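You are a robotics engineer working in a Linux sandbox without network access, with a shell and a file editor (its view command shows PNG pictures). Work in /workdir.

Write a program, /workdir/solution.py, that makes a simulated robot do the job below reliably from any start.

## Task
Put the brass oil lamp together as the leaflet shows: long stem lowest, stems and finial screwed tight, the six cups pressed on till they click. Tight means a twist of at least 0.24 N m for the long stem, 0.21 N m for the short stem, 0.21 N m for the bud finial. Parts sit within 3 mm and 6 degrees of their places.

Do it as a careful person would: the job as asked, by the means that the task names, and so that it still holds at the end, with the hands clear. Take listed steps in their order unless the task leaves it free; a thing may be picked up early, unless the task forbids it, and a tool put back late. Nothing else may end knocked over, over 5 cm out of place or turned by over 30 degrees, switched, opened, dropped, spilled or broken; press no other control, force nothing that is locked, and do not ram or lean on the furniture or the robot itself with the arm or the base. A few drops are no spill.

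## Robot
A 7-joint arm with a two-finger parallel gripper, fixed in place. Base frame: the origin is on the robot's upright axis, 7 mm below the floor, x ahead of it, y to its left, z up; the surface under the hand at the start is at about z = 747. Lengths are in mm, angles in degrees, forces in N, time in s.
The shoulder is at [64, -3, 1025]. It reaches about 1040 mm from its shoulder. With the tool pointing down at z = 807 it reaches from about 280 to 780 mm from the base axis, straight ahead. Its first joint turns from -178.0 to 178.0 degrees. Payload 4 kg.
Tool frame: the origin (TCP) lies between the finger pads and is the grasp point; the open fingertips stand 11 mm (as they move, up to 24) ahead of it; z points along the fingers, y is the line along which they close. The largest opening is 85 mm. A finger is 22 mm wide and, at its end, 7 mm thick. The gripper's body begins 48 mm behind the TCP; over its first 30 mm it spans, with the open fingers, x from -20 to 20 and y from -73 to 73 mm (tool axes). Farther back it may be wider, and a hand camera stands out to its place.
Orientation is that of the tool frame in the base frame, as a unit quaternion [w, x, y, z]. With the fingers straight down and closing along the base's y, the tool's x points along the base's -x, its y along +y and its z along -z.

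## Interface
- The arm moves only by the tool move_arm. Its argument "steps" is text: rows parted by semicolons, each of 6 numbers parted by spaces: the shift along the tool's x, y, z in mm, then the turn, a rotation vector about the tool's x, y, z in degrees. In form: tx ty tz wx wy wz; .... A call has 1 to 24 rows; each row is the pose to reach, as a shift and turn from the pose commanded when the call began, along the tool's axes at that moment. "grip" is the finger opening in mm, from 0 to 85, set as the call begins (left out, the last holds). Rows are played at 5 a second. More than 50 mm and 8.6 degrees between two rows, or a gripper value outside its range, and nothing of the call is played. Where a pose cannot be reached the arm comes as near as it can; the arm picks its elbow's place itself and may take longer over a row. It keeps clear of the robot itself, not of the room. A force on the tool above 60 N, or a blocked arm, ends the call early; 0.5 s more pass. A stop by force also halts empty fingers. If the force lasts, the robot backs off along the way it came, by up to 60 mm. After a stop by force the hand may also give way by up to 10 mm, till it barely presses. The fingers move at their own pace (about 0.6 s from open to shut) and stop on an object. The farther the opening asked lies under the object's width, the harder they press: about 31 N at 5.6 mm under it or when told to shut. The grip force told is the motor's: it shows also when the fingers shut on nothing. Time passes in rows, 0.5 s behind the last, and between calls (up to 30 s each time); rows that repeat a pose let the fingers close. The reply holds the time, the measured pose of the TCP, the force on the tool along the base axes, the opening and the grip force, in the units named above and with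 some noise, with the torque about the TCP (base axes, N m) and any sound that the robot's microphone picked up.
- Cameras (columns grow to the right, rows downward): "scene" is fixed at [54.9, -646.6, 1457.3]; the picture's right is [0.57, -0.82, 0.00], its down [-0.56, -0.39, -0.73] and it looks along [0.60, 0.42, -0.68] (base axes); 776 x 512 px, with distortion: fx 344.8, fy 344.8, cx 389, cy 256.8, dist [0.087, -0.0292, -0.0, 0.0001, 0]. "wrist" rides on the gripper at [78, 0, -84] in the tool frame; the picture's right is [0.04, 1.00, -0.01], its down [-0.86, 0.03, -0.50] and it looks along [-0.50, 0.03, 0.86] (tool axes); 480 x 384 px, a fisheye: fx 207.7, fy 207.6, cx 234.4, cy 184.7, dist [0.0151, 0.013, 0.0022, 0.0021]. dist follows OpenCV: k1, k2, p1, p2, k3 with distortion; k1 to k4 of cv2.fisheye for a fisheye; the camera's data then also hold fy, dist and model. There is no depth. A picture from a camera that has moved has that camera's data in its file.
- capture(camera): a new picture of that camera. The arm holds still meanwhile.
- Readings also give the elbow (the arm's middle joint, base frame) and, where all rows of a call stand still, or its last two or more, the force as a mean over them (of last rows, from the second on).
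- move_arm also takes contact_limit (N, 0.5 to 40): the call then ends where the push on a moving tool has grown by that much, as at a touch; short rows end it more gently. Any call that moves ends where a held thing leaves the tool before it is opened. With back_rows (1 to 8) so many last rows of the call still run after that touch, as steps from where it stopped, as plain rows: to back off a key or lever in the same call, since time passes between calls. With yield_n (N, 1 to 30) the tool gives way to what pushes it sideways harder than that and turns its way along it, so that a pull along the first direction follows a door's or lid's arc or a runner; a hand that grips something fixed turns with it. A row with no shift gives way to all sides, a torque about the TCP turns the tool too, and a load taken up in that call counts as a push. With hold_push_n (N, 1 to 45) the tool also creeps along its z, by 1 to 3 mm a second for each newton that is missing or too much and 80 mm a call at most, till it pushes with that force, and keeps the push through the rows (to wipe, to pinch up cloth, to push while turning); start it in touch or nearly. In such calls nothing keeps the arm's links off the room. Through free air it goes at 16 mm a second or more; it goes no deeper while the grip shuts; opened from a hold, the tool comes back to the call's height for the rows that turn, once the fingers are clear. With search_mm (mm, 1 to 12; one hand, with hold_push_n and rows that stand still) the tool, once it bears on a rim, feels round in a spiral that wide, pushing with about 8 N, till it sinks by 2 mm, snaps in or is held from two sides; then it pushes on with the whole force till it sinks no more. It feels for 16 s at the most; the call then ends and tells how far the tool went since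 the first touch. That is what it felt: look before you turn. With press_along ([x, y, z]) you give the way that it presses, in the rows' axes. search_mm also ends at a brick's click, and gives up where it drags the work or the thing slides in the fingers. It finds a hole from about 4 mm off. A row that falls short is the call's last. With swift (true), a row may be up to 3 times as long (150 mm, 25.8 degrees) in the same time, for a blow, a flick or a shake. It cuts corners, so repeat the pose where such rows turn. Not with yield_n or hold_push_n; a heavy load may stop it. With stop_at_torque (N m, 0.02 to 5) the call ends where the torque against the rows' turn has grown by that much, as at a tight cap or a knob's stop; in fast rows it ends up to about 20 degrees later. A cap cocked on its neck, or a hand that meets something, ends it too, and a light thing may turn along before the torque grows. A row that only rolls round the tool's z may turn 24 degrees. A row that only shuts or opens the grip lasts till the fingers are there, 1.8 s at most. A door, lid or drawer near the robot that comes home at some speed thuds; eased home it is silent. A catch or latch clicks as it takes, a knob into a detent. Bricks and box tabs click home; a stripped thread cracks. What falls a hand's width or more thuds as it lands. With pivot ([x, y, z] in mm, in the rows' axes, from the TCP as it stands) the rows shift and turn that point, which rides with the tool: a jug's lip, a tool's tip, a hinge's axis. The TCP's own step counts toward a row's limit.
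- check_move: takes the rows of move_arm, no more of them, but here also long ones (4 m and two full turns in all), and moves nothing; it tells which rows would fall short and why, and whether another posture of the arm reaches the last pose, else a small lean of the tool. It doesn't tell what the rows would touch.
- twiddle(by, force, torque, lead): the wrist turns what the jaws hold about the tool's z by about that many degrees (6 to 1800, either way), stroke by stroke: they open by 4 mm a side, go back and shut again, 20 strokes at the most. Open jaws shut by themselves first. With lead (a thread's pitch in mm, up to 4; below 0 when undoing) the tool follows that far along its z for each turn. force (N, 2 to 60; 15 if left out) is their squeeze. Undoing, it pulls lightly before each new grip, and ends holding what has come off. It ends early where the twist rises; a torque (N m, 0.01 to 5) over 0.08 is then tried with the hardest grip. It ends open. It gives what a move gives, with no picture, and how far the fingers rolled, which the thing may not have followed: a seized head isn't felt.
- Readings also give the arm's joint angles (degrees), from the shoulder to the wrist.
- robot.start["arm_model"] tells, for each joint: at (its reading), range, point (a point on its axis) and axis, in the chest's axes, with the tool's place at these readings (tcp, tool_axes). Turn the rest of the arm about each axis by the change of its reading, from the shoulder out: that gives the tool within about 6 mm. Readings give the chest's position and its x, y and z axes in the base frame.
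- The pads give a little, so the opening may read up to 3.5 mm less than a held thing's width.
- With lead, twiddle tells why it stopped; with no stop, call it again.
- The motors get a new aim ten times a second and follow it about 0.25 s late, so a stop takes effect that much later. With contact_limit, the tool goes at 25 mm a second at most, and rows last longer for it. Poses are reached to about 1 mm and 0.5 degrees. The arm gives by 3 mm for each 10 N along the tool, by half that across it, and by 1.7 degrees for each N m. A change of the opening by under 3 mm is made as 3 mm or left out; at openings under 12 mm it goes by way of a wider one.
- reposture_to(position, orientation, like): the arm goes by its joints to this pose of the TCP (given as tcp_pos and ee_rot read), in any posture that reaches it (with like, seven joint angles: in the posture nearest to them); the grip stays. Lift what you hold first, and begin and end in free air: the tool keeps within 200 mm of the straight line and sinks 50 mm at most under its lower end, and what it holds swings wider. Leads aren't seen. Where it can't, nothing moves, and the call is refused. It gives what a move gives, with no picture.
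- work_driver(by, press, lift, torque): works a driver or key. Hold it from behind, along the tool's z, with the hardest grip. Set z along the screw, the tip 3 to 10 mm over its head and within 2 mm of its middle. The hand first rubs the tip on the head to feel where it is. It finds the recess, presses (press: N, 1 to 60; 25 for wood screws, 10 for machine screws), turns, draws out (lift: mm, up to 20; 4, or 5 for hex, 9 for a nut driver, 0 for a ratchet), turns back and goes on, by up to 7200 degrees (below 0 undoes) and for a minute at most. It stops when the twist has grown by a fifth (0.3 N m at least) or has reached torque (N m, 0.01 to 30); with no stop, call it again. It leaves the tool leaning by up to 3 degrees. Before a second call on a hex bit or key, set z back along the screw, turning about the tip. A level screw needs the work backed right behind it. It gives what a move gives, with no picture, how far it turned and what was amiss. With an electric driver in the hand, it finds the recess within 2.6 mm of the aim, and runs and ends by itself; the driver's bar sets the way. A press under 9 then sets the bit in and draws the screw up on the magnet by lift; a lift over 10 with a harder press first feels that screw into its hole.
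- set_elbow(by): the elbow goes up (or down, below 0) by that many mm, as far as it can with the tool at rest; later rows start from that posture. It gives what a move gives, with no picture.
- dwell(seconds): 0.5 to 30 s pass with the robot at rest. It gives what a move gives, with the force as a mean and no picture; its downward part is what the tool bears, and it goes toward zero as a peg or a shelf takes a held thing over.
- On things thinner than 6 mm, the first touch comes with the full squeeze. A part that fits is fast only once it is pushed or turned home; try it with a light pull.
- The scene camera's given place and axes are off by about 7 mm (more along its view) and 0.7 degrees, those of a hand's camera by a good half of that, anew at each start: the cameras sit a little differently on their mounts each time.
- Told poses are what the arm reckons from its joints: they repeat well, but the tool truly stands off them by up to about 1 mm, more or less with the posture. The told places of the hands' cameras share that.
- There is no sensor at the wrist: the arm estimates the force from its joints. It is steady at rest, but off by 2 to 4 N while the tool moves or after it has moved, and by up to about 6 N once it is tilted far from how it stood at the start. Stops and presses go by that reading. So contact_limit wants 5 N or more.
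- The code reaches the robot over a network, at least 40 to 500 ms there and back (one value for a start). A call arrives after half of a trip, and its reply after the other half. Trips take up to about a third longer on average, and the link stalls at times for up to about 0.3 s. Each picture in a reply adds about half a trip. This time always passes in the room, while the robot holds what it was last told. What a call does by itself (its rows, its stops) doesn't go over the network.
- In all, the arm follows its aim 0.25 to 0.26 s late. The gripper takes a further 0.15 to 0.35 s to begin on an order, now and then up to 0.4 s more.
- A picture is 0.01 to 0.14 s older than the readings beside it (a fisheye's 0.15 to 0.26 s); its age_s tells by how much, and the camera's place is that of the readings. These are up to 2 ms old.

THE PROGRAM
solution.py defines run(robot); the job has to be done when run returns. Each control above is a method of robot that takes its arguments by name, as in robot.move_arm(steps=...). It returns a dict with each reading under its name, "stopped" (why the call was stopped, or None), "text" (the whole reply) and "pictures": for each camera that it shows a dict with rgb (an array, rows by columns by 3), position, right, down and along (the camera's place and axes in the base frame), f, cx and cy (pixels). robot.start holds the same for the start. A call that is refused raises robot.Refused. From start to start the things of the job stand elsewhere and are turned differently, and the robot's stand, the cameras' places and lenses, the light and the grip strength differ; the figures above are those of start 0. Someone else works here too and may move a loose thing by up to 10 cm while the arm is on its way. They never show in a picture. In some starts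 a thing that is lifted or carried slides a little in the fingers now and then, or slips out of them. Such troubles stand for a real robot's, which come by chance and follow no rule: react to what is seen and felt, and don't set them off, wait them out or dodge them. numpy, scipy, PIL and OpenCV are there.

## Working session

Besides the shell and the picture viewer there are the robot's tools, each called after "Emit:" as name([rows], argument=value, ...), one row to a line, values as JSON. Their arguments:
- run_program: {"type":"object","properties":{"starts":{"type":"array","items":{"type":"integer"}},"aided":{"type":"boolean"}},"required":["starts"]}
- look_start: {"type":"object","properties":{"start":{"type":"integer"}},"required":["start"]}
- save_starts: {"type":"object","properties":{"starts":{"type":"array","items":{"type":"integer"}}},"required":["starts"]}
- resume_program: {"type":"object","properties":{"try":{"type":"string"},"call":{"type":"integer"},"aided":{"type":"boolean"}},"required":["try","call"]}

Start 0 reads:
t: 0.0
tcp_pos: [492.7, 25.6, 1002.1]
ee_rot: [0.0, 0.0, 1.0, -0.001]
contact_force: [0.0, 0.0, 0.0]
ft_torque: [0.0, 0.0, 0.0]
opening: 85.3
grasp_force: 0.1
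joint angles: [51.5, 38.8, 83.9, 92.9, -38.7, 83.8, -144.5]
elbow: [236.0, 202.8, 1348.9]
chest position: [-0.1, -0.1, 1024.7]
chest axes: [[1.0, 0.0, 0.0], [0.0, 1.0, 0.0], [0.0, 0.0, 1.0]]
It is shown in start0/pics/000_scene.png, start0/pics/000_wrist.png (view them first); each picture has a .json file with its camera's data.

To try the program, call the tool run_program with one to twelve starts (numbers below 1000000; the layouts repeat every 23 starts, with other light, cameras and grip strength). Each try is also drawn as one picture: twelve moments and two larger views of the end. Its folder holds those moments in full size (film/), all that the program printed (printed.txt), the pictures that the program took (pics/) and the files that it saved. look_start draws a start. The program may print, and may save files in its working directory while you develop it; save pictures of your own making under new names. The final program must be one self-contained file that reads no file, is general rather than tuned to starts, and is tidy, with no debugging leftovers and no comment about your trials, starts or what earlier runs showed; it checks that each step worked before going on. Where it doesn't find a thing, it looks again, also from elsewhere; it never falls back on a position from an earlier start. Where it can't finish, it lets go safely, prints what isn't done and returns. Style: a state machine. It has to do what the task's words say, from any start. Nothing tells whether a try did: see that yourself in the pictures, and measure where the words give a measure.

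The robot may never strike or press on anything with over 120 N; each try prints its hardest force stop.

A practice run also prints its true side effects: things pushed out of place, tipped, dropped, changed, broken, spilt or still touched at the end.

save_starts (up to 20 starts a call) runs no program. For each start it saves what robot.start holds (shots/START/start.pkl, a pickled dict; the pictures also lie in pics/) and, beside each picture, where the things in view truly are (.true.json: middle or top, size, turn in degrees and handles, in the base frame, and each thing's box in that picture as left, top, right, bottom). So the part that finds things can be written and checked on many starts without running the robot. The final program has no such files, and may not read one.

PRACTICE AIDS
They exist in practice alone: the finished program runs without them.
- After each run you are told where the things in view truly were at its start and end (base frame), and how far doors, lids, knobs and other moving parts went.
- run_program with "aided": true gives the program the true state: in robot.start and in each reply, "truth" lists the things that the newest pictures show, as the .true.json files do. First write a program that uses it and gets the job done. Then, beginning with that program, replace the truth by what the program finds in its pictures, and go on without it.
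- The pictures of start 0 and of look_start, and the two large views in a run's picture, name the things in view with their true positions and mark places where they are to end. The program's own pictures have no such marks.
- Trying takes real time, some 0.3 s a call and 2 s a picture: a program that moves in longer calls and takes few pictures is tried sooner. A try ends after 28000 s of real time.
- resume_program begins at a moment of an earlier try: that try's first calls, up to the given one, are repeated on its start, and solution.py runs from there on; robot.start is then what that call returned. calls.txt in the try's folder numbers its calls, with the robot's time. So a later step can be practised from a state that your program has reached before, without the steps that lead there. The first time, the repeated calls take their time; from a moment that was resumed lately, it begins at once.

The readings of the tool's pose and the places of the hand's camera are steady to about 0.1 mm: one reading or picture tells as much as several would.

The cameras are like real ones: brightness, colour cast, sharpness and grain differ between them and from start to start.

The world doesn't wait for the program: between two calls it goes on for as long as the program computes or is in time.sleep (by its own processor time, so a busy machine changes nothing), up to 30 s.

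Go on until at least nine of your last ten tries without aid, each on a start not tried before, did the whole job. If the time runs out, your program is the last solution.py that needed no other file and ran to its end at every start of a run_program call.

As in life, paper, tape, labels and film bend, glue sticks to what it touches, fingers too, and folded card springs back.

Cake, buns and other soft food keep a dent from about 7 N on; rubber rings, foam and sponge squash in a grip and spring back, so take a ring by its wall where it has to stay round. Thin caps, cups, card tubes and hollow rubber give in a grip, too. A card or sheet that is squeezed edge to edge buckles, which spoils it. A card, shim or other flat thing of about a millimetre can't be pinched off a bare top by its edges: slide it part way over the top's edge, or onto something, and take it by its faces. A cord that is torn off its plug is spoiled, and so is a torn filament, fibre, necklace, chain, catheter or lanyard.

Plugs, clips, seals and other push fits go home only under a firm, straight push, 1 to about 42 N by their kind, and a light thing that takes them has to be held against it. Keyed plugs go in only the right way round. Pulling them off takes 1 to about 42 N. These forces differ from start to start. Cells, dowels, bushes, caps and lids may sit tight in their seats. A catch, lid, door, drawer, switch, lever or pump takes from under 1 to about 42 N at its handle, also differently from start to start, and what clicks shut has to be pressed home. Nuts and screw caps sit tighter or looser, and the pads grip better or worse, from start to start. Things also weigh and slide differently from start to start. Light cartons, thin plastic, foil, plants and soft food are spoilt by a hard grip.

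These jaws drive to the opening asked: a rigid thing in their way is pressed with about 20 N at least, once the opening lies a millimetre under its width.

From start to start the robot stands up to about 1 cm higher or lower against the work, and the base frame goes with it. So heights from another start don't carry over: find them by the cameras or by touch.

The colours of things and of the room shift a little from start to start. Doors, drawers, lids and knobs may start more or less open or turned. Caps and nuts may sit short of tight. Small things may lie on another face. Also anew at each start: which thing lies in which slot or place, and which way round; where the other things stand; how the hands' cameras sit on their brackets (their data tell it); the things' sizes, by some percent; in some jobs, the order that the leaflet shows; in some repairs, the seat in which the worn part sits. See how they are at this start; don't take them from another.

View /workdir/start0/pics/000_scene.png

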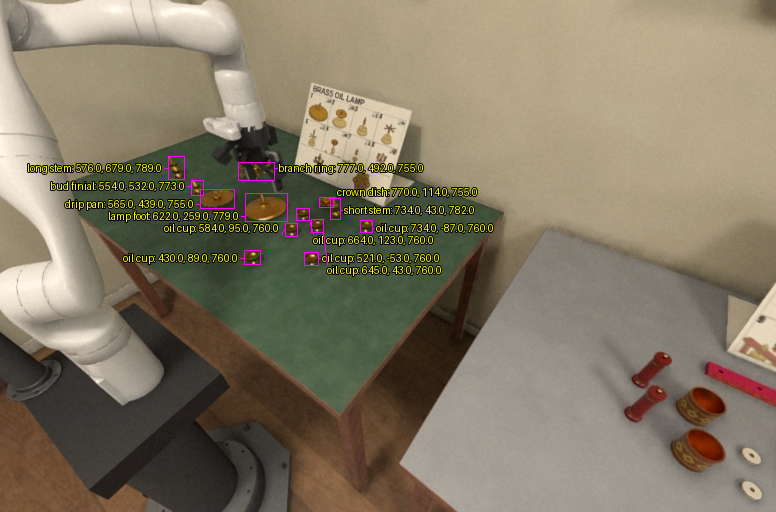

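View /workdir/start0/pics/000_wrist.png

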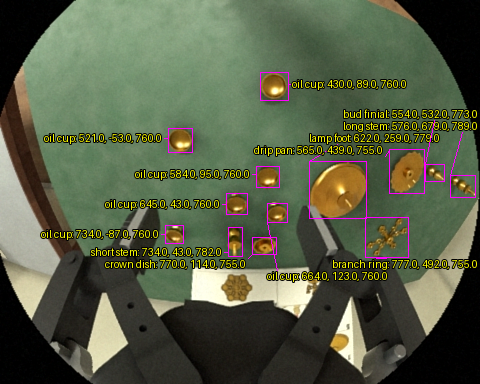

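```bash
cd /workdir; find . -type f | head -50; cat start0/pics/*.json; nproc; free -g; python3 -c "import cv2, scipy, numpy; print(cv2.__version__, scipy.__version__, numpy.__version__)"; pip list 2>/dev/null
```

```text
./start0/pics/000_scene.png
./start0/pics/000_wrist.json
./start0/pics/000_scene.json
./start0/pics/000_wrist.png
{"position": [54.9, -646.6, 1457.3], "right": [0.5699, -0.8217, 0.0], "down": [-0.5603, -0.3886, -0.7315], "along": [0.6011, 0.4169, -0.6818], "f": 344.8, "cx": 389.0, "cy": 256.8, "fy": 344.8, "dist": [0.087, -0.0292, -0.0, 0.0001, 0], "model": "radial", "age_s": 0.023}{"position": [415.5, 25.4, 1085.5], "right": [-0.0389, 0.9993, 0.0081], "down": [0.8628, 0.0294, 0.5047], "along": [0.5041, 0.0266, -0.8632], "f": 207.7, "cx": 234.4, "cy": 184.7, "fy": 207.6, "dist": [0.0151, 0.013, 0.0022, 0.0021], "model": "fisheye", "age_s": 0.22}2
               total        used        free      shared  buff/cache   available
Mem:               3           0           3           0           0           3
Swap:              0           0           0
4.12.0 1.16.1 2.3.5
```

Emit:
save_starts(starts=[0,1,2,3,4,5,6,7,8,9,10,11])

```text
shots/0: start.pkl, pics/000_scene.true.json, pics/000_wrist.true.json
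shots/1: start.pkl, pics/000_scene.true.json, pics/000_wrist.true.json
shots/2: start.pkl, pics/000_scene.true.json, pics/000_wrist.true.json
shots/3: start.pkl, pics/000_scene.true.json, pics/000_wrist.true.json
shots/4: start.pkl, pics/000_scene.true.json, pics/000_wrist.true.json
shots/5: start.pkl, pics/000_scene.true.json, pics/000_wrist.true.json
shots/6: start.pkl, pics/000_scene.true.json, pics/000_wrist.true.json
shots/7: start.pkl, pics/000_scene.true.json, pics/000_wrist.true.json
shots/8: start.pkl, pics/000_scene.true.json, pics/000_wrist.true.json
shots/9: start.pkl, pics/000_scene.true.json, pics/000_wrist.true.json
shots/10: start.pkl, pics/000_scene.true.json, pics/000_wrist.true.json
shots/11: start.pkl, pics/000_scene.true.json, pics/000_wrist.true.json
```

Emit:
look_start(start=1)

```text
t: 0.0
tcp_pos: [311.8, 337.3, 1012.2]
ee_rot: [0.0, -0.001, 1.0, 0.0]
contact_force: [0.0, 0.0, 0.0]
ft_torque: [0.0, 0.0, 0.0]
opening: 85.1
grasp_force: 0.2
joint angles: [52.5, 17.2, -0.8, 92.3, 0.3, 70.5, 126.7]
elbow: [140.1, 96.0, 1427.0]
chest position: [0.1, -0.0, 1024.7]
chest axes: [[1.0, 0.0001, 0.0], [-0.0001, 1.0, 0.0], [0.0, 0.0, 1.0]]
pictures: runs/002_start1/pics/000_scene.png, runs/002_start1/pics/000_wrist.png
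```

```bash
cd /workdir; python3 -c "
import json
for t in json.load(open('shots/0/pics/000_scene.true.json')): print(t)
" ; echo; cat shots/0/pics/000_scene.true.json | head -c 6000; python3 -c "
import pickle
d=pickle.load(open('shots/0/start.pkl','rb'))
for k,v in d.items():
    if k!='pictures': print(k,v)
print({k:(v if k!='rgb' else v.shape) for k,v in d['pictures']['wrist'].items()})
"
```

```text
time_s
things

{"time_s": 0.0, "things": [{"name": "lamp foot", "centre": [622.0, 259.0, 779.0], "size": [135.0, 135.0, 64.0], "yaw": -126.0, "tilt": 0, "foot_top_z": [747.0, 811.0], "box": [245, 193, 287, 221]}, {"name": "drip pan", "centre": [565.0, 439.0, 755.0], "size": [105.0, 105.0, 17.0], "yaw": -85.0, "tilt": 0, "foot_top_z": [747.0, 764.0], "box": [200, 189, 234, 208]}, {"name": "branch ring", "centre": [777.0, 492.0, 755.0], "size": [146.0, 130.0, 17.0], "yaw": -68.0, "tilt": 0, "foot_top_z": [747.0, 764.0], "box": [238, 162, 274, 180]}, {"name": "crown dish", "centre": [770.0, 114.0, 755.0], "size": [53.0, 53.0, 17.0], "yaw": -122.0, "tilt": 0, "foot_top_z": [747.0, 764.0], "box": [319, 197, 333, 207]}, {"name": "long stem", "centre": [576.0, 679.0, 789.0], "size": [31.0, 31.0, 85.0], "yaw": -133.0, "tilt": 0, "foot_top_z": [747.0, 831.0], "box": [168, 156, 184, 179]}, {"name": "short stem", "centre": [734.0, 43.0, 782.0], "size": [27.0, 27.0, 69.0], "yaw": -79.0, "tilt": 0, "foot_top_z": [747.0, 816.0], "box": [330, 198, 340, 219]}, {"name": "bud finial", "centre": [554.0, 532.0, 773.0], "size": [27.0, 27.0, 53.0], "yaw": -108.0, "tilt": 0, "foot_top_z": [747.0, 799.0], "box": [191, 180, 203, 195]}, {"name": "oil cup", "centre": [584.0, 95.0, 760.0], "size": [39.0, 39.0, 25.0], "yaw": -111.0, "tilt": 0, "foot_top_z": [747.0, 772.0], "box": [285, 223, 297, 236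]}, {"name": "oil cup", "centre": [430.0, 89.0, 760.0], "size": [39.0, 39.0, 25.0], "yaw": -69.0, "tilt": 0, "foot_top_z": [747.0, 772.0], "box": [244, 250, 260, 264]}, {"name": "oil cup", "centre": [521.0, -53.0, 760.0], "size": [39.0, 39.0, 25.0], "yaw": -101.0, "tilt": 0, "foot_top_z": [747.0, 772.0], "box": [304, 252, 318, 265]}, {"name": "oil cup", "centre": [664.0, 123.0, 760.0], "size": [39.0, 39.0, 25.0], "yaw": -88.0, "tilt": 0, "foot_top_z": [747.0, 772.0], "box": [296, 208, 309, 220]}, {"name": "oil cup", "centre": [645.0, 43.0, 760.0], "size": [39.0, 39.0, 25.0], "yaw": -77.0, "tilt": 0, "foot_top_z": [747.0, 772.0], "box": [311, 219, 323, 232]}, {"name": "oil cup", "centre": [734.0, -87.0, 760.0], "size": [39.0, 39.0, 25.0], "yaw": -103.0, "tilt": 0, "foot_top_z": [747.0, 772.0], "box": [360, 220, 372, 232]}]}stopped None
text t: 0.0
tcp_pos: [492.7, 25.6, 1002.1]
ee_rot: [0.0, 0.0, 1.0, -0.001]
contact_force: [0.0, 0.0, 0.0]
ft_torque: [0.0, 0.0, 0.0]
opening: 85.3
grasp_force: 0.1
joint angles: [51.5, 38.8, 83.9, 92.9, -38.7, 83.8, -144.5]
elbow: [236.0, 202.8, 1348.9]
chest position: [-0.1, -0.1, 1024.7]
chest axes: [[1.0, 0.0, 0.0], [0.0, 1.0, 0.0], [0.0, 0.0, 1.0]]
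t 0.0
tcp_pos [492.7, 25.6, 1002.1]
ee_rot [0.0, 0.0, 1.0, -0.001]
contact_force [0.0, 0.0, 0.0]
ft_torque [0.0, 0.0, 0.0]
opening 85.3
grasp_force 0.1
joint angles [51.5, 38.8, 83.9, 92.9, -38.7, 83.8, -144.5]
elbow [236.0, 202.8, 1348.9]
chest position [-0.1, -0.1, 1024.7]
chest axes [[1.0, 0.0, 0.0], [0.0, 1.0, 0.0], [0.0, 0.0, 1.0]]
arm_model {'at': [51.48, 38.76, 83.85, 92.91, -38.67, 83.81, -144.51], 'range': [[-175.0, 175.0], [-126.0, 126.0], [-175.0, 175.0], [2.0, 145.0], [-175.0, 175.0], [-117.0, 117.0], [-175.0, 175.0]], 'point': [[60.0, 0.0, -128.4], [64.2, -3.3, 0.0], [151.2, 95.7, 164.1], [235.8, 203.1, 324.1], [407.0, 86.9, 298.0], [492.8, 25.8, 286.7], [492.9, 25.6, 119.2]], 'axis': [[0.0, 0.0, 1.0], [-0.7824, 0.6227, 0.0], [-0.3899, -0.4898, -0.7798], [0.399, 0.6733, -0.6224], [-0.8091, 0.578, 0.1065], [0.5812, 0.8138, -0.0015], [-0.0002, 0.0019, 1.0]], 'slides': [False, False, False, False, False, False, False], 'tcp': [492.9, 25.4, -22.8], 'tool_axes': [[-1.0, 0.0007, -0.0002], [0.0007, 1.0, -0.0019], [0.0002, -0.0019, -1.0]]}
{'position': array([ 415.5,   25.4, 1085.5]), 'right': array([-0.0389,  0.9993,  0.0081]), 'down': array([0.8628, 0.0294, 0.5047]), 'along': array([ 0.5041,  0.0266, -0.8632]), 'f': 207.7, 'cx': 234.4, 'cy': 184.7, 'fy': 207.6, 'dist': array([0.0151, 0.013 , 0.0022, 0.0021]), 'model': 'fisheye', 'age_s': 0.22, 'rgb': (384, 480, 3)}
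```

View /workdir/runs/002_start1/pics/000_scene.png

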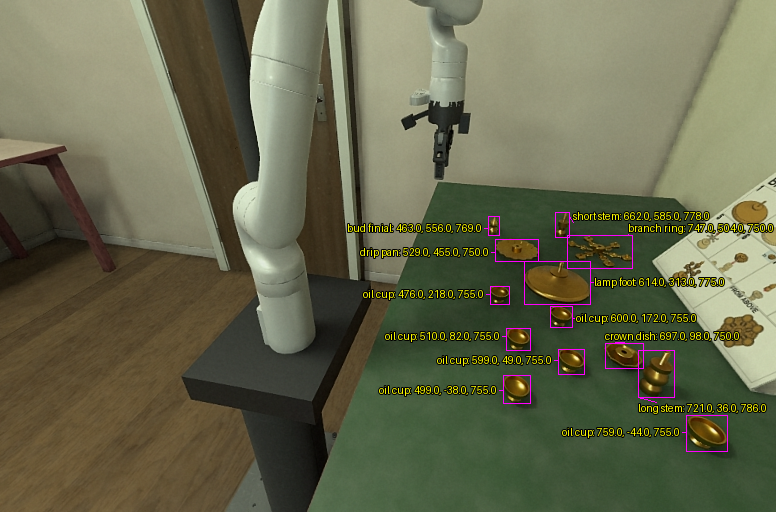

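View /workdir/runs/002_start1/pics/000_wrist.png

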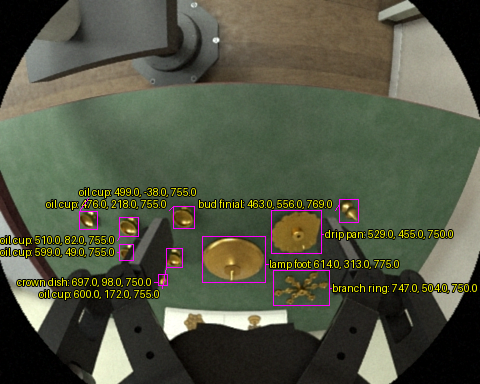

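Emit:
save_starts(starts=[12,13,14,15,16,17,18,19,20,21,22])

```text
shots/12: start.pkl, pics/000_scene.true.json, pics/000_wrist.true.json
shots/13: start.pkl, pics/000_scene.true.json, pics/000_wrist.true.json
shots/14: start.pkl, pics/000_scene.true.json, pics/000_wrist.true.json
shots/15: start.pkl, pics/000_scene.true.json, pics/000_wrist.true.json
shots/16: start.pkl, pics/000_scene.true.json, pics/000_wrist.true.json
shots/17: start.pkl, pics/000_scene.true.json, pics/000_wrist.true.json
shots/18: start.pkl, pics/000_scene.true.json, pics/000_wrist.true.json
shots/19: start.pkl, pics/000_scene.true.json, pics/000_wrist.true.json
shots/20: start.pkl, pics/000_scene.true.json, pics/000_wrist.true.json
shots/21: start.pkl, pics/000_scene.true.json, pics/000_wrist.true.json
shots/22: start.pkl, pics/000_scene.true.json, pics/000_wrist.true.json
```

```bash
cd /workdir; cat > /tmp/a.py <<'E'
import json,pickle,numpy as np
for s in range(23):
    d=pickle.load(open(f'shots/{s}/start.pkl','rb'))
    T={}
    for c in('scene','wrist'):
        for t in json.load(open(f'shots/{s}/pics/000_{c}.true.json'))['things']:
            T[(t['name'],tuple(t['centre']))]=t
    print(s,'tcp',d['tcp_pos'],'cam',d['pictures']['scene']['position'],d['pictures']['scene']['f'],d['pictures']['wrist']['f'],len(T))
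    print('   ',' | '.join(f"{t['name'].split()[-1] if 'stem' not in t['name'] else t['name'].split()[0]} {int(t['centre'][0])},{int(t['centre'][1])} {int(t['size'][0])}x{int(t['size'][2])}"+(f" tilt{t['tilt']}" if t['tilt'] else '') for t in T.values() if t['name']!='oil cup'), 'z',min(t['foot_top_z'][0] for t in T.values()))
    cs=[t for t in T.values() if t['name']=='oil cup']
    print('    cups',cs[0]['size'],[(int(t['centre'][0]),int(t['centre'][1]))+((t['tilt'],) if t['tilt'] else ()) for t in cs])
E
python3 /tmp/a.py
python3 -c "
from PIL import Image
W=Image.new('RGB',(388*5,256*5))
for s in range(23):
    W.paste(Image.open(f'/workdir/shots/{s}/pics/000_scene.png').resize((388,256),Image.LANCZOS),(388*(s%5),256*(s//5)))
W.save('/tmp/m.png')"
```

```text
0 tcp [492.7, 25.6, 1002.1] cam [  54.9 -646.6 1457.3] 344.8 207.7 13
    foot 622,259 135x64 | pan 565,439 105x17 | ring 777,492 146x17 | dish 770,114 53x17 | long 576,679 31x85 | short 734,43 27x69 | finial 554,532 27x53 z 747.0
    cups [39.0, 39.0, 25.0] [(584, 95), (430, 89), (521, -53), (664, 123), (645, 43), (734, -87)]
1 tcp [311.8, 337.3, 1012.2] cam [ 398.5 -493.2 1293.6] 357.0 209.1 13
    foot 614,313 145x69 | pan 529,455 113x18 | ring 747,504 157x18 | dish 697,98 57x18 | long 721,36 33x91 | short 662,585 29x75 | finial 463,556 29x57 z 741.0
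    cups [41.0, 41.0, 27.0] [(476, 218), (510, 82), (499, -38), (600, 172), (599, 49), (759, -44)]
2 tcp [454.5, 69.4, 1079.9] cam [  49.8 -493.1 1297.9] 326.9 213.4 13
    foot 589,330 134x63 | pan 490,510 104x17 | ring 697,611 145x17 | dish 656,6 52x17 | long 492,609 31x84 | short 582,710 27x69 | finial 731,74 27x52 z 746.0
    cups [38.0, 38.0, 25.0] [(534, 221), (500, 166), (614, 96), (667, 187), (746, 199), (572, 45)]
3 tcp [455.3, 64.2, 1048.0] cam [ 224.7  645.1 1290.5] 380.1 200.0 13
    foot 694,176 149x70 | pan 834,365 116x19 | ring 638,354 162x19 | dish 763,22 58x19 | long 700,-102 34x93 | short 634,486 30x77 | finial 526,404 30x58 z 744.0
    cups [42.0, 42.0, 28.0] [(483, 90), (496, 12), (421, -55), (582, 53), (587, -46), (528, -131)]
4 tcp [420.2, 187.3, 1031.8] cam [  56.7  498.8 1284.4] 343.0 197.3 13
    foot 608,270 149x70 | pan 526,484 116x19 | ring 701,483 161x19 | dish 463,121 58x19 | long 605,667 34x93 | short 676,-13 30x76 | finial 394,558 30x58 z 738.0
    cups [42.0, 42.0, 28.0] [(419, 268), (750, 207), (494, -52), (606, 142), (657, 68), (607, -18)]
5 tcp [504.9, -201.2, 977.4] cam [ 403.   498.6 1278.1] 290.6 210.6 13
    foot 607,348 154x73 | pan 672,573 120x19 | ring 493,500 167x19 | dish 752,199 60x19 | long 590,729 35x96 | short 469,637 31x79 | finial 721,59 31x60 z 735.0
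    cups [44.0, 44.0, 29.0] [(476, 182), (484, 112), (418, 25), (617, 201), (613, 91), (529, -26)]
6 tcp [445.8, 310.5, 1051.8] cam [  54.8  496.  1294.5] 385.1 203.4 13
    foot 620,376 142x67 | pan 745,591 111x18 | ring 531,528 154x18 | dish 696,234 55x18 | long 431,604 33x89 | short 480,615 29x73 | finial 696,84 29x55 z 750.0
    cups [40.0, 40.0, 27.0] [(484, 301), (463, 123), (539, -13), (624, 218), (625, 84), (555, 161)]
7 tcp [116.0, -444.8, 1049.3] cam [ 402.1  494.3 1453.3] 337.4 220.8 13
    foot 408,-466 148x70 | pan 672,-412 115x18 | ring 369,-285 160x18 | dish 354,-674 57x18 | long 387,-788 34x92 | short 433,-162 30x76 | finial 716,-291 30x57 z 742.0
    cups [42.0, 42.0, 28.0] [(263, -400), (226, -529), (86, -519), (331, -552), (263, -650), (195, -666)]
8 tcp [242.4, 369.2, 1085.2] cam [ 220.1 -643.2 1289.9] 334.7 215.4 13
    foot 648,384 155x73 | pan 448,619 120x19 | ring 629,628 167x19 | dish 699,226 60x19 | long 326,562 35x97 | short 728,127 31x79 | finial 413,778 31x60 z 743.0
    cups [44.0, 44.0, 29.0] [(433, 314), (485, 262), (430, 174), (596, 243), (525, 121), (704, 71)]
9 tcp [460.1, 7.3, 1077.1] cam [  56.2 -646.9 1437.2] 399.3 214.2 13
    foot 672,200 142x67 | pan 792,392 111x18 | ring 502,344 154x18 | dish 783,9 55x18 | long 699,-110 33x89 | short 586,492 29x73 | finial 768,527 29x55 z 731.0
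    cups [41.0, 41.0, 27.0] [(558, 66), (421, 48), (521, -9), (692, 58), (614, -9), (670, -6)]
10 tcp [423.1, -179.3, 1091.6] cam [  53.2  495.8 1446.9] 292.8 220.7 13
    foot 510,370 149x70 | pan 610,629 116x19 | ring 470,568 161x19 | dish 404,88 58x19 | long 401,683 34x93 | short 593,775 30x77 | finial 743,167 30x58 z 743.0
    cups [42.0, 42.0, 28.0] [(398, 249), (511, 178), (561, 256), (655, 238), (545, 118), (533, 34)]
11 tcp [369.7, -319.3, 1062.0] cam [  54.5 -650.1 1276.2] 245.6 210.1 13
    foot 336,-542 142x67 | pan 603,-466 110x18 | ring 371,-283 154x18 | dish 234,-680 55x18 | long 287,-800 33x89 | short 467,-224 29x73 | finial 712,-315 29x55 z 733.0
    cups [40.0, 40.0, 27.0] [(276, -730), (107, -517), (109, -650), (167, -580), (264, -401), (29, -689)]
12 tcp [558.1, 140.8, 1049.0] cam [ 221.6 -642.6 1290.7] 329.0 218.1 13
    foot 675,133 145x68 | pan 625,327 113x18 | ring 826,355 157x18 | dish 569,-219 56x18 | long 619,513 33x91 | short 820,460 29x74 | finial 724,-123 29x56 z 737.0
    cups [41.0, 41.0, 27.0] [(555, 2), (490, -25), (509, -80), (618, -18), (630, -101), (727, -68)]
13 tcp [472.7, 184.2, 1017.1] cam [  56.9 -497.9 1290.7] 364.0 222.6 13
    foot 704,123 150x71 | pan 829,312 117x19 | ring 687,370 163x19 | dish 745,-24 58x19 | long 676,-172 34x94 | short 811,467 30x77 | finial 513,321 30x58 z 744.0
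    cups [43.0, 43.0, 28.0] [(517, 50), (532, -71), (437, -140), (592, 6), (649, -115), (521, -169)]
14 tcp [455.8, 59.4, 1028.3] cam [  57.4  500.9 1293.3] 298.9 225.1 13
    foot 663,317 141x67 | pan 597,488 110x18 | ring 748,538 153x18 | dish 574,65 55x18 | long 500,478 32x88 | short 608,669 28x73 | finial 696,34 28x55 z 740.0
    cups [40.0, 40.0, 27.0] [(537, 139), (787, 135), (439, 92), (698, 171), (430, 174), (642, 73)]
15 tcp [427.5, -230.2, 1095.6] cam [  55.9  497.2 1295.4] 339.3 215.0 13
    foot 595,260 137x65 | pan 766,492 107x17 | ring 525,412 149x17 | dish 775,58 53x17 | long 586,559 31x86 | short 478,535 28x71 | finial 750,0 28x53 z 744.0
    cups [39.0, 39.0, 26.0] [(461, 126), (454, 43), (502, -33), (662, 125), (637, 22), (576, -69)]
16 tcp [442.1, 183.0, 1028.2] cam [  55.9  498.7 1299.3] 371.2 199.8 13
    foot 581,324 143x68 | pan 441,527 111x18 | ring 673,581 155x18 | dish 501,-4 56x18 | long 509,635 33x90 | short 541,687 29x74 | finial 703,99 29x56 z 748.0
    cups [41.0, 41.0, 27.0] [(469, 191), (697, 222), (502, 72), (576, 185), (598, 102), (664, -6)]
17 tcp [494.7, -107.5, 992.0] cam [ 403.2  644.9 1300.1] 412.0 229.5 13
    foot 676,136 136x64 | pan 502,263 106x17 | ring 825,339 147x17 | dish 689,27 53x17 | long 748,-118 31x85 | short 676,550 27x70 | finial 573,488 27x53 z 749.0
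    cups [39.0, 39.0, 25.0] [(518, 141), (592, -13), (462, 5), (773, 64), (754, -13), (653, -122)]
18 tcp [459.1, 23.8, 1084.8] cam [  50.5 -642.7 1285. ] 346.5 203.6 13
    foot 570,369 140x66 | pan 467,575 109x17 | ring 656,617 151x17 | dish 413,307 54x17 | long 688,114 32x87 | short 439,656 28x72 | finial 331,628 28x54 z 739.0
    cups [40.0, 40.0, 26.0] [(680, 227), (527, 155), (452, 70), (561, 228), (589, 160), (718, 59)]
19 tcp [441.6, -287.0, 1059.1] cam [  54.9  497.4 1452.6] 362.2 226.4 13
    foot 648,287 152x72 | pan 533,530 118x19 | ring 740,537 165x19 | dish 455,123 59x19 | long 508,670 35x95 | short 441,594 31x78 | finial 715,4 31x59 z 748.0
    cups [43.0, 43.0, 29.0] [(798, 260), (593, 143), (557, 22), (744, 164), (753, 93), (627, 68)]
20 tcp [459.6, 16.7, 1050.1] cam [ 225.2 -497.1 1280.2] 325.4 199.7 13
    foot 654,-311 152x72 | pan 724,-154 118x19 | ring 883,-222 165x19 | dish 286,-291 59x19 | long 504,-542 35x95 | short 710,28 31x78 | finial 933,-71 31x59 z 735.0
    cups [43.0, 43.0, 28.0] [(482, -150), (431, -341), (563, -480), (454, -241), (473, -397), (371, -363)]
21 tcp [259.0, 394.5, 1063.0] cam [ 220.5 -492.9 1288.3] 412.3 208.3 13
    foot 534,358 148x70 | pan 626,581 115x18 | ring 465,514 160x18 | dish 687,188 57x18 | long 323,587 34x92 | short 586,770 30x76 | finial 688,122 30x57 z 735.0
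    cups [42.0, 42.0, 28.0] [(410, 314), (414, 119), (486, 31), (489, 227), (617, 235), (550, 76)]
22 tcp [452.2, 83.4, 1101.4] cam [  54.6  645.4 1294.4] 326.9 200.3 13
    foot 679,90 152x72 | pan 522,219 118x19 | ring 854,257 165x19 | dish 466,-130 59x19 | long 764,443 35x95 | short 856,-180 31x78 | finial 562,423 31x59 z 748.0
    cups [43.0, 43.0, 29.0] [(589, 1), (494, 5), (749, -99), (683, -32), (682, -106), (569, -88)]
```

View /tmp/m.png

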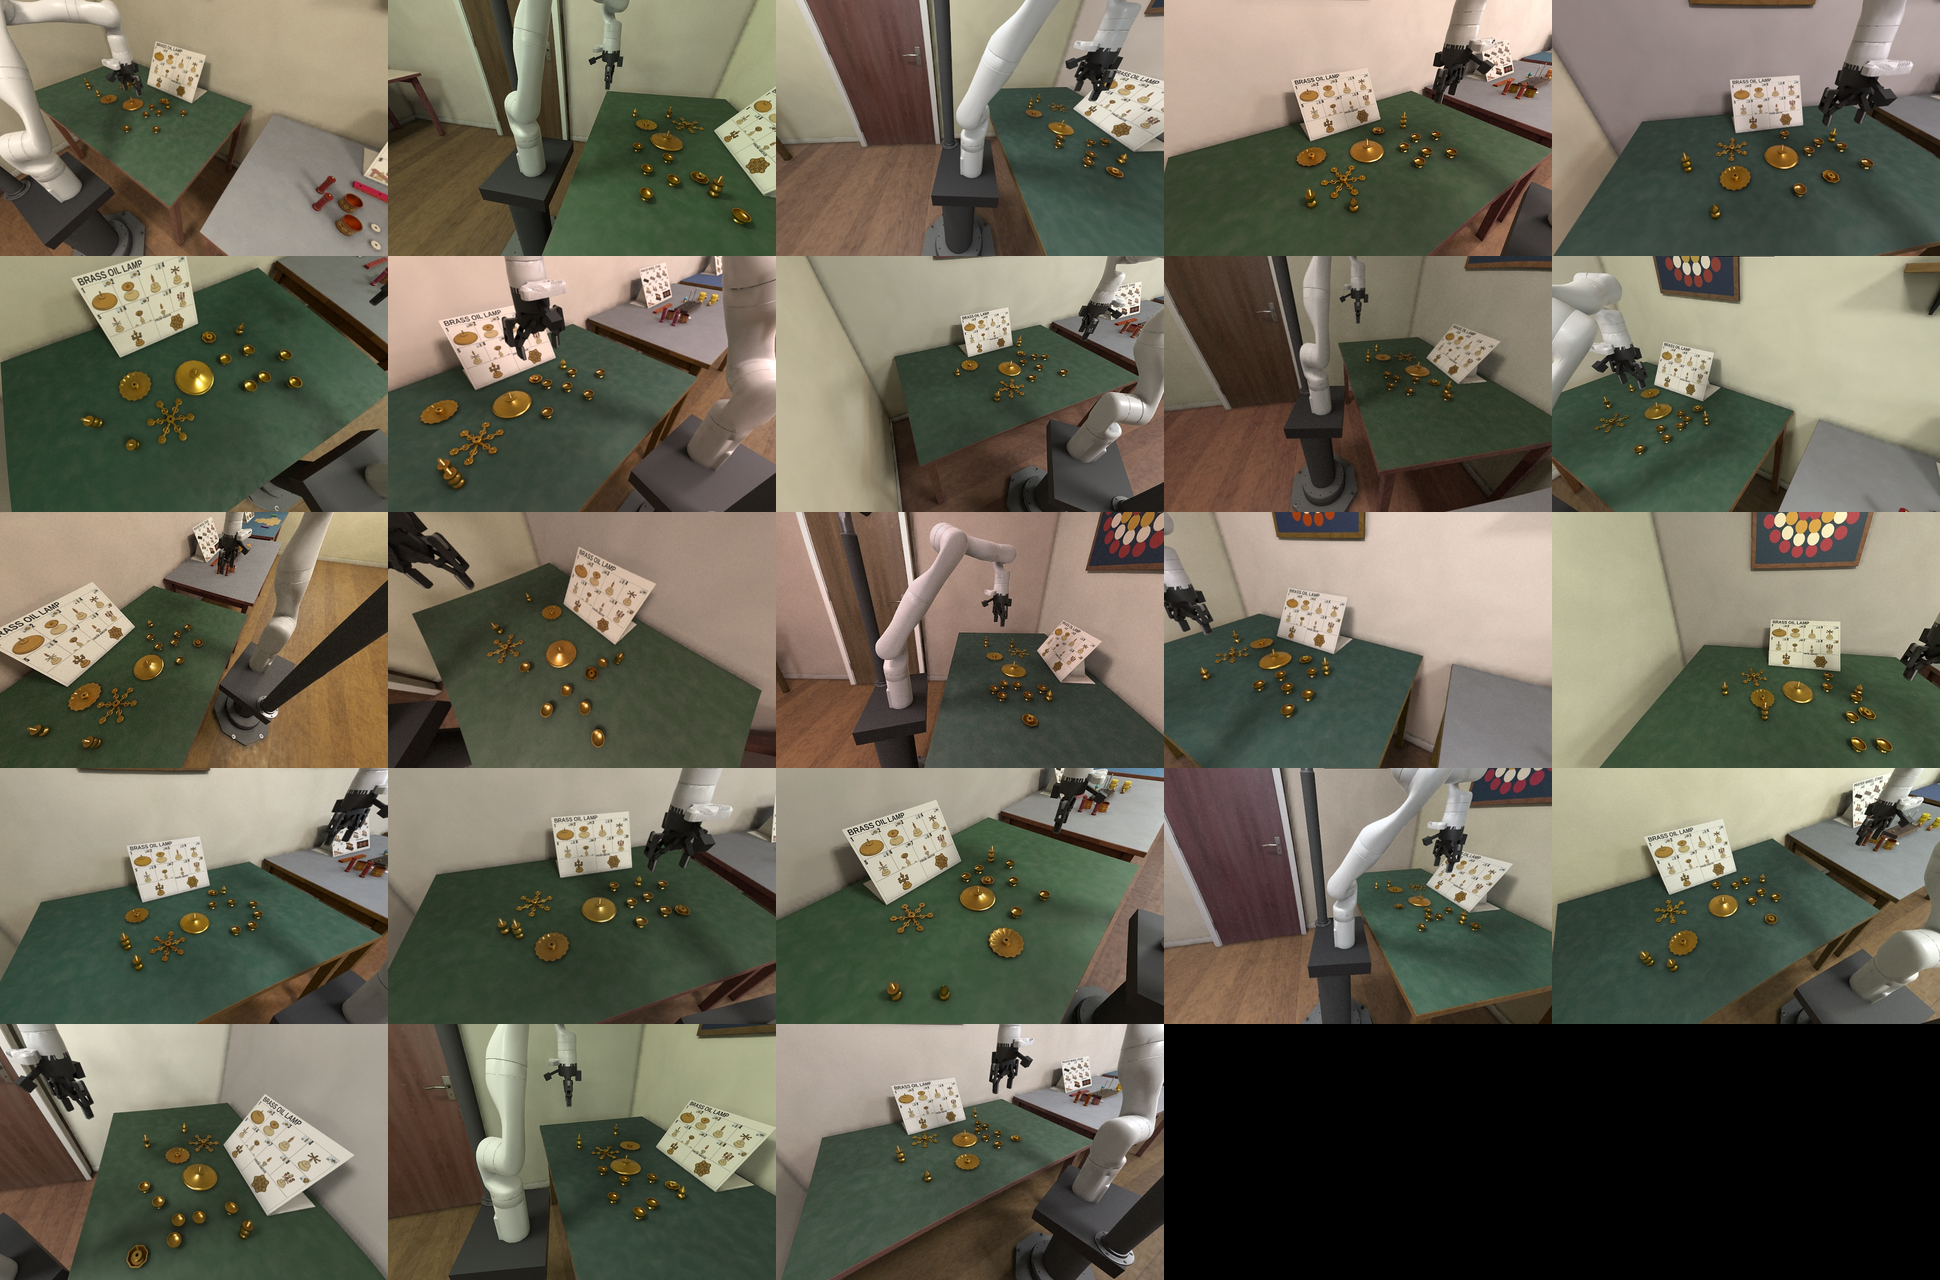

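```bash
mkdir -p /workdir/dev && cd /workdir/dev && cat > base.py <<'E'
import numpy as np, cv2, pickle, time
from scipy.spatial.transform import Rotation as Rot
np.set_printoptions(precision=2, suppress=True, linewidth=200)
def quat_R(q): return Rot.from_quat([q[1],q[2],q[3],q[0]]).as_matrix()
def R_quat(R):
    q=Rot.from_matrix(R).as_quat(); return [float(q[3]),float(q[0]),float(q[1]),float(q[2])]
def unit(v): v=np.asarray(v,float); return v/np.linalg.norm(v)
def Rz(a): return Rot.from_euler('z',a,degrees=True).as_matrix()
def Ry(a): return Rot.from_euler('y',a,degrees=True).as_matrix()
DOWN=np.diag([-1.,1,-1])
def toolR(az,lean=0,roll=0):
    return Rz(az)@Ry(-lean)@DOWN@Rz(roll)
def rays(pic,uv):
    uv=np.asarray(uv,float).reshape(-1,1,2)
    K=np.array([[pic['f'],0,pic['cx']],[0,pic['fy'],pic['cy']],[0,0,1.]])
    D=np.asarray(pic['dist'],float)
    n=(cv2.fisheye.undistortPoints(uv,K,D) if pic['model']=='fisheye' else cv2.undistortPoints(uv,K,D)).reshape(-1,2)
    d=n[:,:1]*np.asarray(pic['right'])+n[:,1:]*np.asarray(pic['down'])+np.asarray(pic['along'])
    return d/np.linalg.norm(d,axis=1,keepdims=True)
def onplane(pic,uv,z):
    d=rays(pic,uv); p=np.asarray(pic['position']); return p+d*((z-p[2])/d[:,2:])
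class Arm:
    def __init__(s,robot):
        s.r=robot; s.last=robot.start; s.sync(); s.shots=[]
    def sync(s):
        s.p=np.array(s.last['tcp_pos'],float); s.R=quat_R(s.last['ee_rot'])
    def rows(s,poses):
        return '; '.join(' '.join('%.3f'%v for v in np.r_[s.R.T@(p-s.p),Rot.from_matrix(s.R.T@R).as_rotvec(degrees=True)]) for p,R in poses)
    def move(s,p,R=None,step=40,astep=7,hold=0,**kw):
        p=np.array(p,float); R=s.R if R is None else R
        w=Rot.from_matrix(s.R.T@R).as_rotvec()
        n=int(max(1,np.ceil(np.linalg.norm(p-s.p)/step),np.ceil(np.degrees(np.linalg.norm(w))/astep)))
        poses=[(s.p+(p-s.p)*k/n,s.R@Rot.from_rotvec(w*k/n).as_matrix()) for k in range(1,n+1)]+[(p,R)]*hold
        for i in range(0,len(poses),24):
            c=poses[i:i+24]
            s.last=s.r.move_arm(steps=s.rows(c),**kw)
            s.p,s.R=c[-1]
            if s.last['stopped']:
                s.sync(); break
        return s.last
    def repo(s,p,R,**kw):
        s.last=s.r.reposture_to(position=[float(v) for v in p],orientation=R_quat(R),**kw); s.sync(); return s.last
    def shot(s,name,cam='wrist'):
        r=s.r.capture(camera=cam); s.shots.append((name,r)); return r
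    def save(s): pickle.dump(s.shots,open('shots.pkl','wb'))
E
cat > /tmp/a.py <<'E'
import sys; sys.path.insert(0,'/workdir/dev')
from base import *
d=pickle.load(open('/workdir/shots/0/start.pkl','rb'))
print(onplane(d['pictures']['scene'],[(296,176),(389,204)],747))
d=pickle.load(open('/workdir/shots/5/start.pkl','rb'))
print(onplane(d['pictures']['scene'],[(240,202),(396,128)],735))
d=pickle.load(open('/workdir/shots/4/start.pkl','rb'))
print(onplane(d['pictures']['scene'],[(360,264),(502,256)],738))
im=cv2.imread('/workdir/shots/10/pics/000_scene.png')[130:360,0:260]
im2=cv2.imread('/workdir/shots/5/pics/000_scene.png')[0:230,140:400]
cv2.imwrite('/tmp/m.png',cv2.resize(np.hstack([im,im2]),None,fx=3,fy=3,interpolation=cv2.INTER_CUBIC))
E
python3 /tmp/a.py
```

```text
[[857.8  360.85 747.  ]
 [910.64 -53.09 747.  ]]
[[837.77 594.96 735.  ]
 [886.29 187.66 735.  ]]
[[850.65 467.36 738.  ]
 [815.51  62.66 738.  ]]
```

View /tmp/m.png

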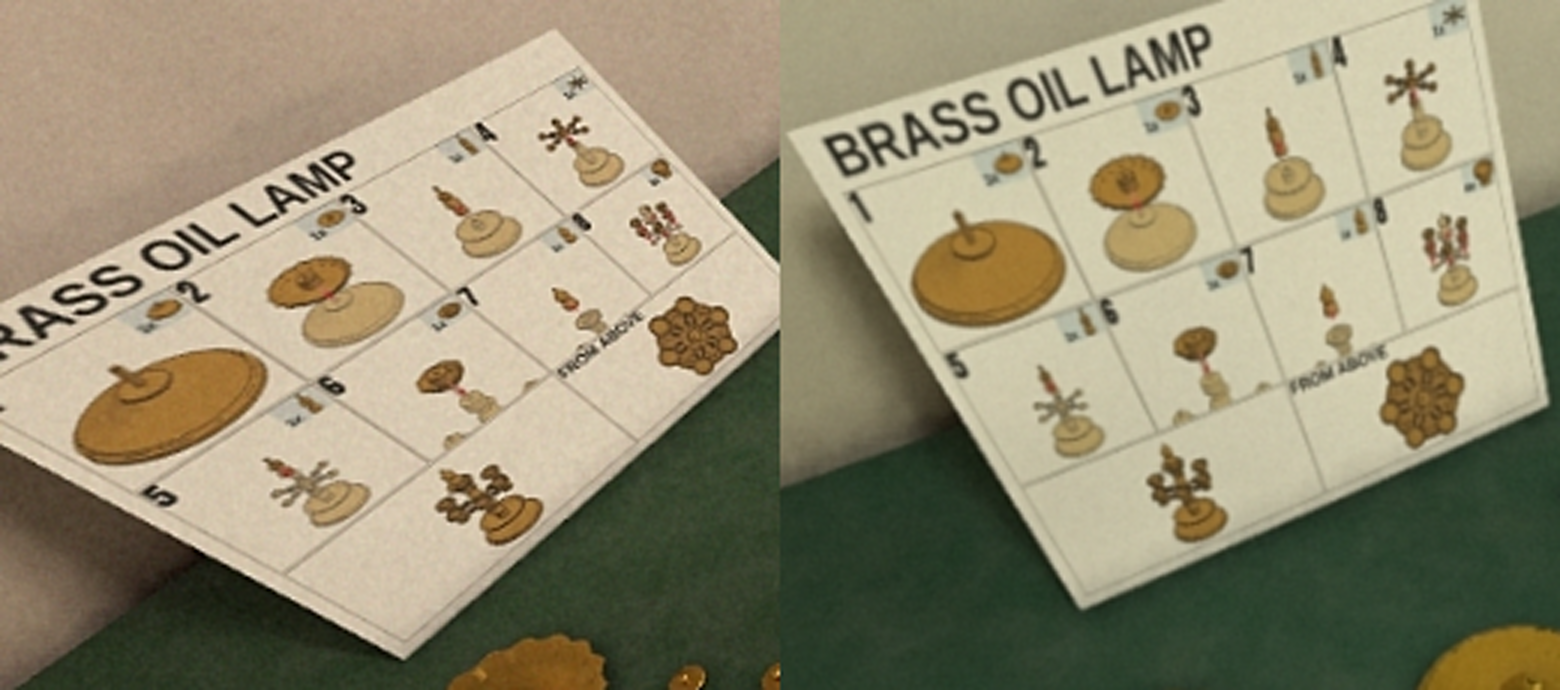

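```bash
cd /workdir/dev && cat > e1.py <<'E'
def run(robot):
    a=Arm(robot)
    T=robot.start['truth']; print(T)
    T=T['things'] if isinstance(T,dict) else T
    by={}
    for t in T: by.setdefault(t['name'],t)
    z0=by['lamp foot']['foot_top_z'][0]
    try:
        a.repo([620,330,z0+230],toolR(10,30)); a.shot('l0')
        for y in (290,390,490):
            for z in (220,130):
                a.move([830+(390-y)*.12+(z-130)*.3,y,z0+z],toolR(7,42)); a.shot('leaf'); print(a.last['tcp_pos'],a.p,a.last['stopped'])
        a.move([620,330,z0+230],toolR(30,10))
        for n in ('crown dish','bud finial','oil cup','lamp foot','drip pan','branch ring','short stem','long stem'):
            t=by[n]; c=np.array(t['centre']); top=t['foot_top_z'][1]
            d=c[:2]-[60,0]; r=np.linalg.norm(d); az=np.degrees(np.arctan2(d[1],d[0])); u=np.r_[d/r,0]
            lean=max(0,np.degrees(np.arcsin((r+40-690)/310)))
            print(n,r,lean)
            P=np.r_[c[:2],top]
            a.move(np.r_[c[:2],z0+200],toolR(az,max(lean,20)))
            a.move(P+u*40+[0,0,30],toolR(az,lean),hold=2); a.shot(n+' top'); print(a.last['text'])
            a.move(np.r_[c[:2]+u[:2]*15,max(top+5,z0+65)],toolR(az,max(lean,42)),hold=2); a.shot(n+' side'); print(a.last['tcp_pos'],a.p,a.last['stopped'])
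            a.move(np.r_[c[:2],z0+200])
    finally:
        a.save()
E
cat base.py e1.py > ../solution.py
```

```text
(no output)
```

Emit:
run_program(starts=[5], aided=true)

```text
start 5: the program ran to its end; ended at 96 s after 63 calls; force stops 1, the hardest at 71 N; side effects: none; picture: runs/004_start5/film.png
truly, at the start (base frame, mm): lamp foot middle [607.0, 348.0, 771.0], turned -82.0 degrees; drip pan middle [672.0, 573.0, 744.0], turned -86.0 degrees; branch ring middle [493.0, 500.0, 744.0], turned 132.0 degrees; crown dish middle [752.0, 199.0, 744.0], turned -56.0 degrees; long stem middle [590.0, 729.0, 783.0], turned -42.0 degrees; short stem middle [469.0, 637.0, 774.0], turned -83.0 degrees; bud finial middle [721.0, 59.0, 765.0], turned -68.0 degrees; oil cup middle [476.0, 182.0, 749.0], turned -71.0 degrees; oil cup middle [484.0, 112.0, 749.0], turned -85.0 degrees; oil cup middle [418.0, 25.0, 749.0], turned -127.0 degrees; oil cup middle [617.0, 201.0, 749.0], turned -98.0 degrees; oil cup middle [613.0, 91.0, 749.0], turned -100.0 degrees; oil cup middle [529.0, -26.0, 749.0], turned -66.0 degrees
truly, at the end (base frame, mm): lamp foot middle [607.0, 348.0, 771.0], turned -82.0 degrees; drip pan middle [672.0, 573.0, 744.0], turned -86.0 degrees; crown dish middle [751.0, 222.0, 744.0], turned -57.0 degrees; long stem middle [590.0, 729.0, 783.0], turned -42.0 degrees; bud finial middle [721.0, 59.0, 765.0], turned -68.0 degrees; oil cup middle [476.0, 182.0, 749.0], turned -71.0 degrees; oil cup middle [484.0, 112.0, 749.0], turned -85.0 degrees; oil cup middle [418.0, 25.0, 749.0], turned -127.0 degrees; oil cup middle [617.0, 201.0, 749.0], turned -98.0 degrees; oil cup middle [613.0, 91.0, 749.0],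 turned -100.0 degrees; oil cup middle [529.0, -26.0, 749.0], turned -66.0 degrees
.8]
chest axes: [[1.0, 0.0, 0.0], [0.0, 1.0, 0.0], [0.0, 0.0, 1.0]]
stops so far: 1, the hardest at 71 N
[618.8, 355.4, 812.0] [619.66 356.05 812.  ] None
drip pan 838.3752143282863 37.42064033799405
t: 63.7
tcp_pos: [699.2, 600.4, 783.4]
ee_rot: [0.299, -0.348, 0.881, 0.118]
contact_force: [-2.0, 1.4, 0.6]
mean force: [-2.01, 1.32, 0.19]
ft_torque: [-0.1, -0.35, -0.29]
opening: 85.2
grasp_force: 0.0
joint angles: [60.8, 81.7, 68.7, 43.1, -86.8, 48.0, -149.5]
elbow: [271.9, 358.8, 1079.0]
joints allow a turn about the tool's z of: [20.0, -320.0]
chest position: [0.0, 0.1, 1024.8]
chest axes: [[1.0, 0.0, 0.0], [0.0, 1.0, 0.0], [0.0, 0.0, 1.0]]
stops so far: 1, the hardest at 71 N
[681.3, 583.1, 799.6] [682.95 583.25 800.  ] None
branch ring 661.4295124954737 2.112939624496635
t: 72.6
tcp_pos: [517.2, 529.7, 783.5]
ee_rot: [0.015, -0.416, 0.909, 0.008]
contact_force: [-2.4, 0.5, -0.1]
mean force: [-2.7, 1.18, -0.34]
ft_torque: [-0.08, -0.44, -0.1]
opening: 85.2
grasp_force: 0.1
joint angles: [66.4, 77.4, 71.9, 41.3, -69.0, 86.2, -158.4]
elbow: [234.0, 373.9, 1110.0]
joints allow a turn about the tool's z of: [10.0, -340.0]
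chest position: [0.0, 0.1, 1024.8]
chest axes: [[1.0, 0.0, 0.0], [0.0, 1.0, 0.0], [0.0, 0.0, 1.0]]
stops so far: 1, the hardest at 71 N
[501.1, 510.4, 800.4] [502.82 511.34 800.  ] None
short stem 757.0006605016933 20.191771906815347
t: 82.4
tcp_pos: [488.9, 670.5, 844.1]
ee_rot: [0.155, -0.471, 0.864, 0.084]
contact_force: [-2.2, 0.6, -0.9]
mean force: [-1.69, 1.12, -1.5]
ft_torque: [-0.02, -0.37, -0.21]
opening: 85.2
grasp_force: 0.0
joint angles: [73.9, 74.1, 71.1, 39.0, -72.6, 72.0, -159.0]
elbow: [182.1, 388.1, 1135.0]
joints allow a turn about the tool's z of: [10.0, -340.0]
chest position: [0.0, 0.1, 1024.8]
chest axes: [[1.0, 0.0, 0.0], [0.0, 1.0, 0.0], [0.0, 0.0, 1.0]]
stops so far: 1, the hardest at 71 N
[475.2, 649.4, 819.3] [477.1  649.62 819.  ] None
long stem 901.2996172194904 54.158892567068136
t: 91.2
tcp_pos: [611.2, 761.3, 860.5]
ee_rot: [0.405, -0.406, 0.792, 0.208]
contact_force: [-1.6, 0.1, -0.5]
mean force: [-1.53, 0.3, -0.32]
ft_torque: [-0.03, -0.27, -0.27]
opening: 85.2
grasp_force: 0.1
joint angles: [70.9, 79.7, 65.3, 42.8, -97.9, 33.9, -138.2]
elbow: [204.0, 389.0, 1094.0]
joints allow a turn about the tool's z of: [30.0, -330.0]
chest position: [0.0, 0.1, 1024.8]
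chest axes: [[1.0, 0.0, 0.0], [0.0, 1.0, 0.0], [0.0, 0.0, 1.0]]
stops so far: 1, the hardest at 71 N
[597.0, 740.1, 835.9] [598.82 741.13 836.  ] None
```

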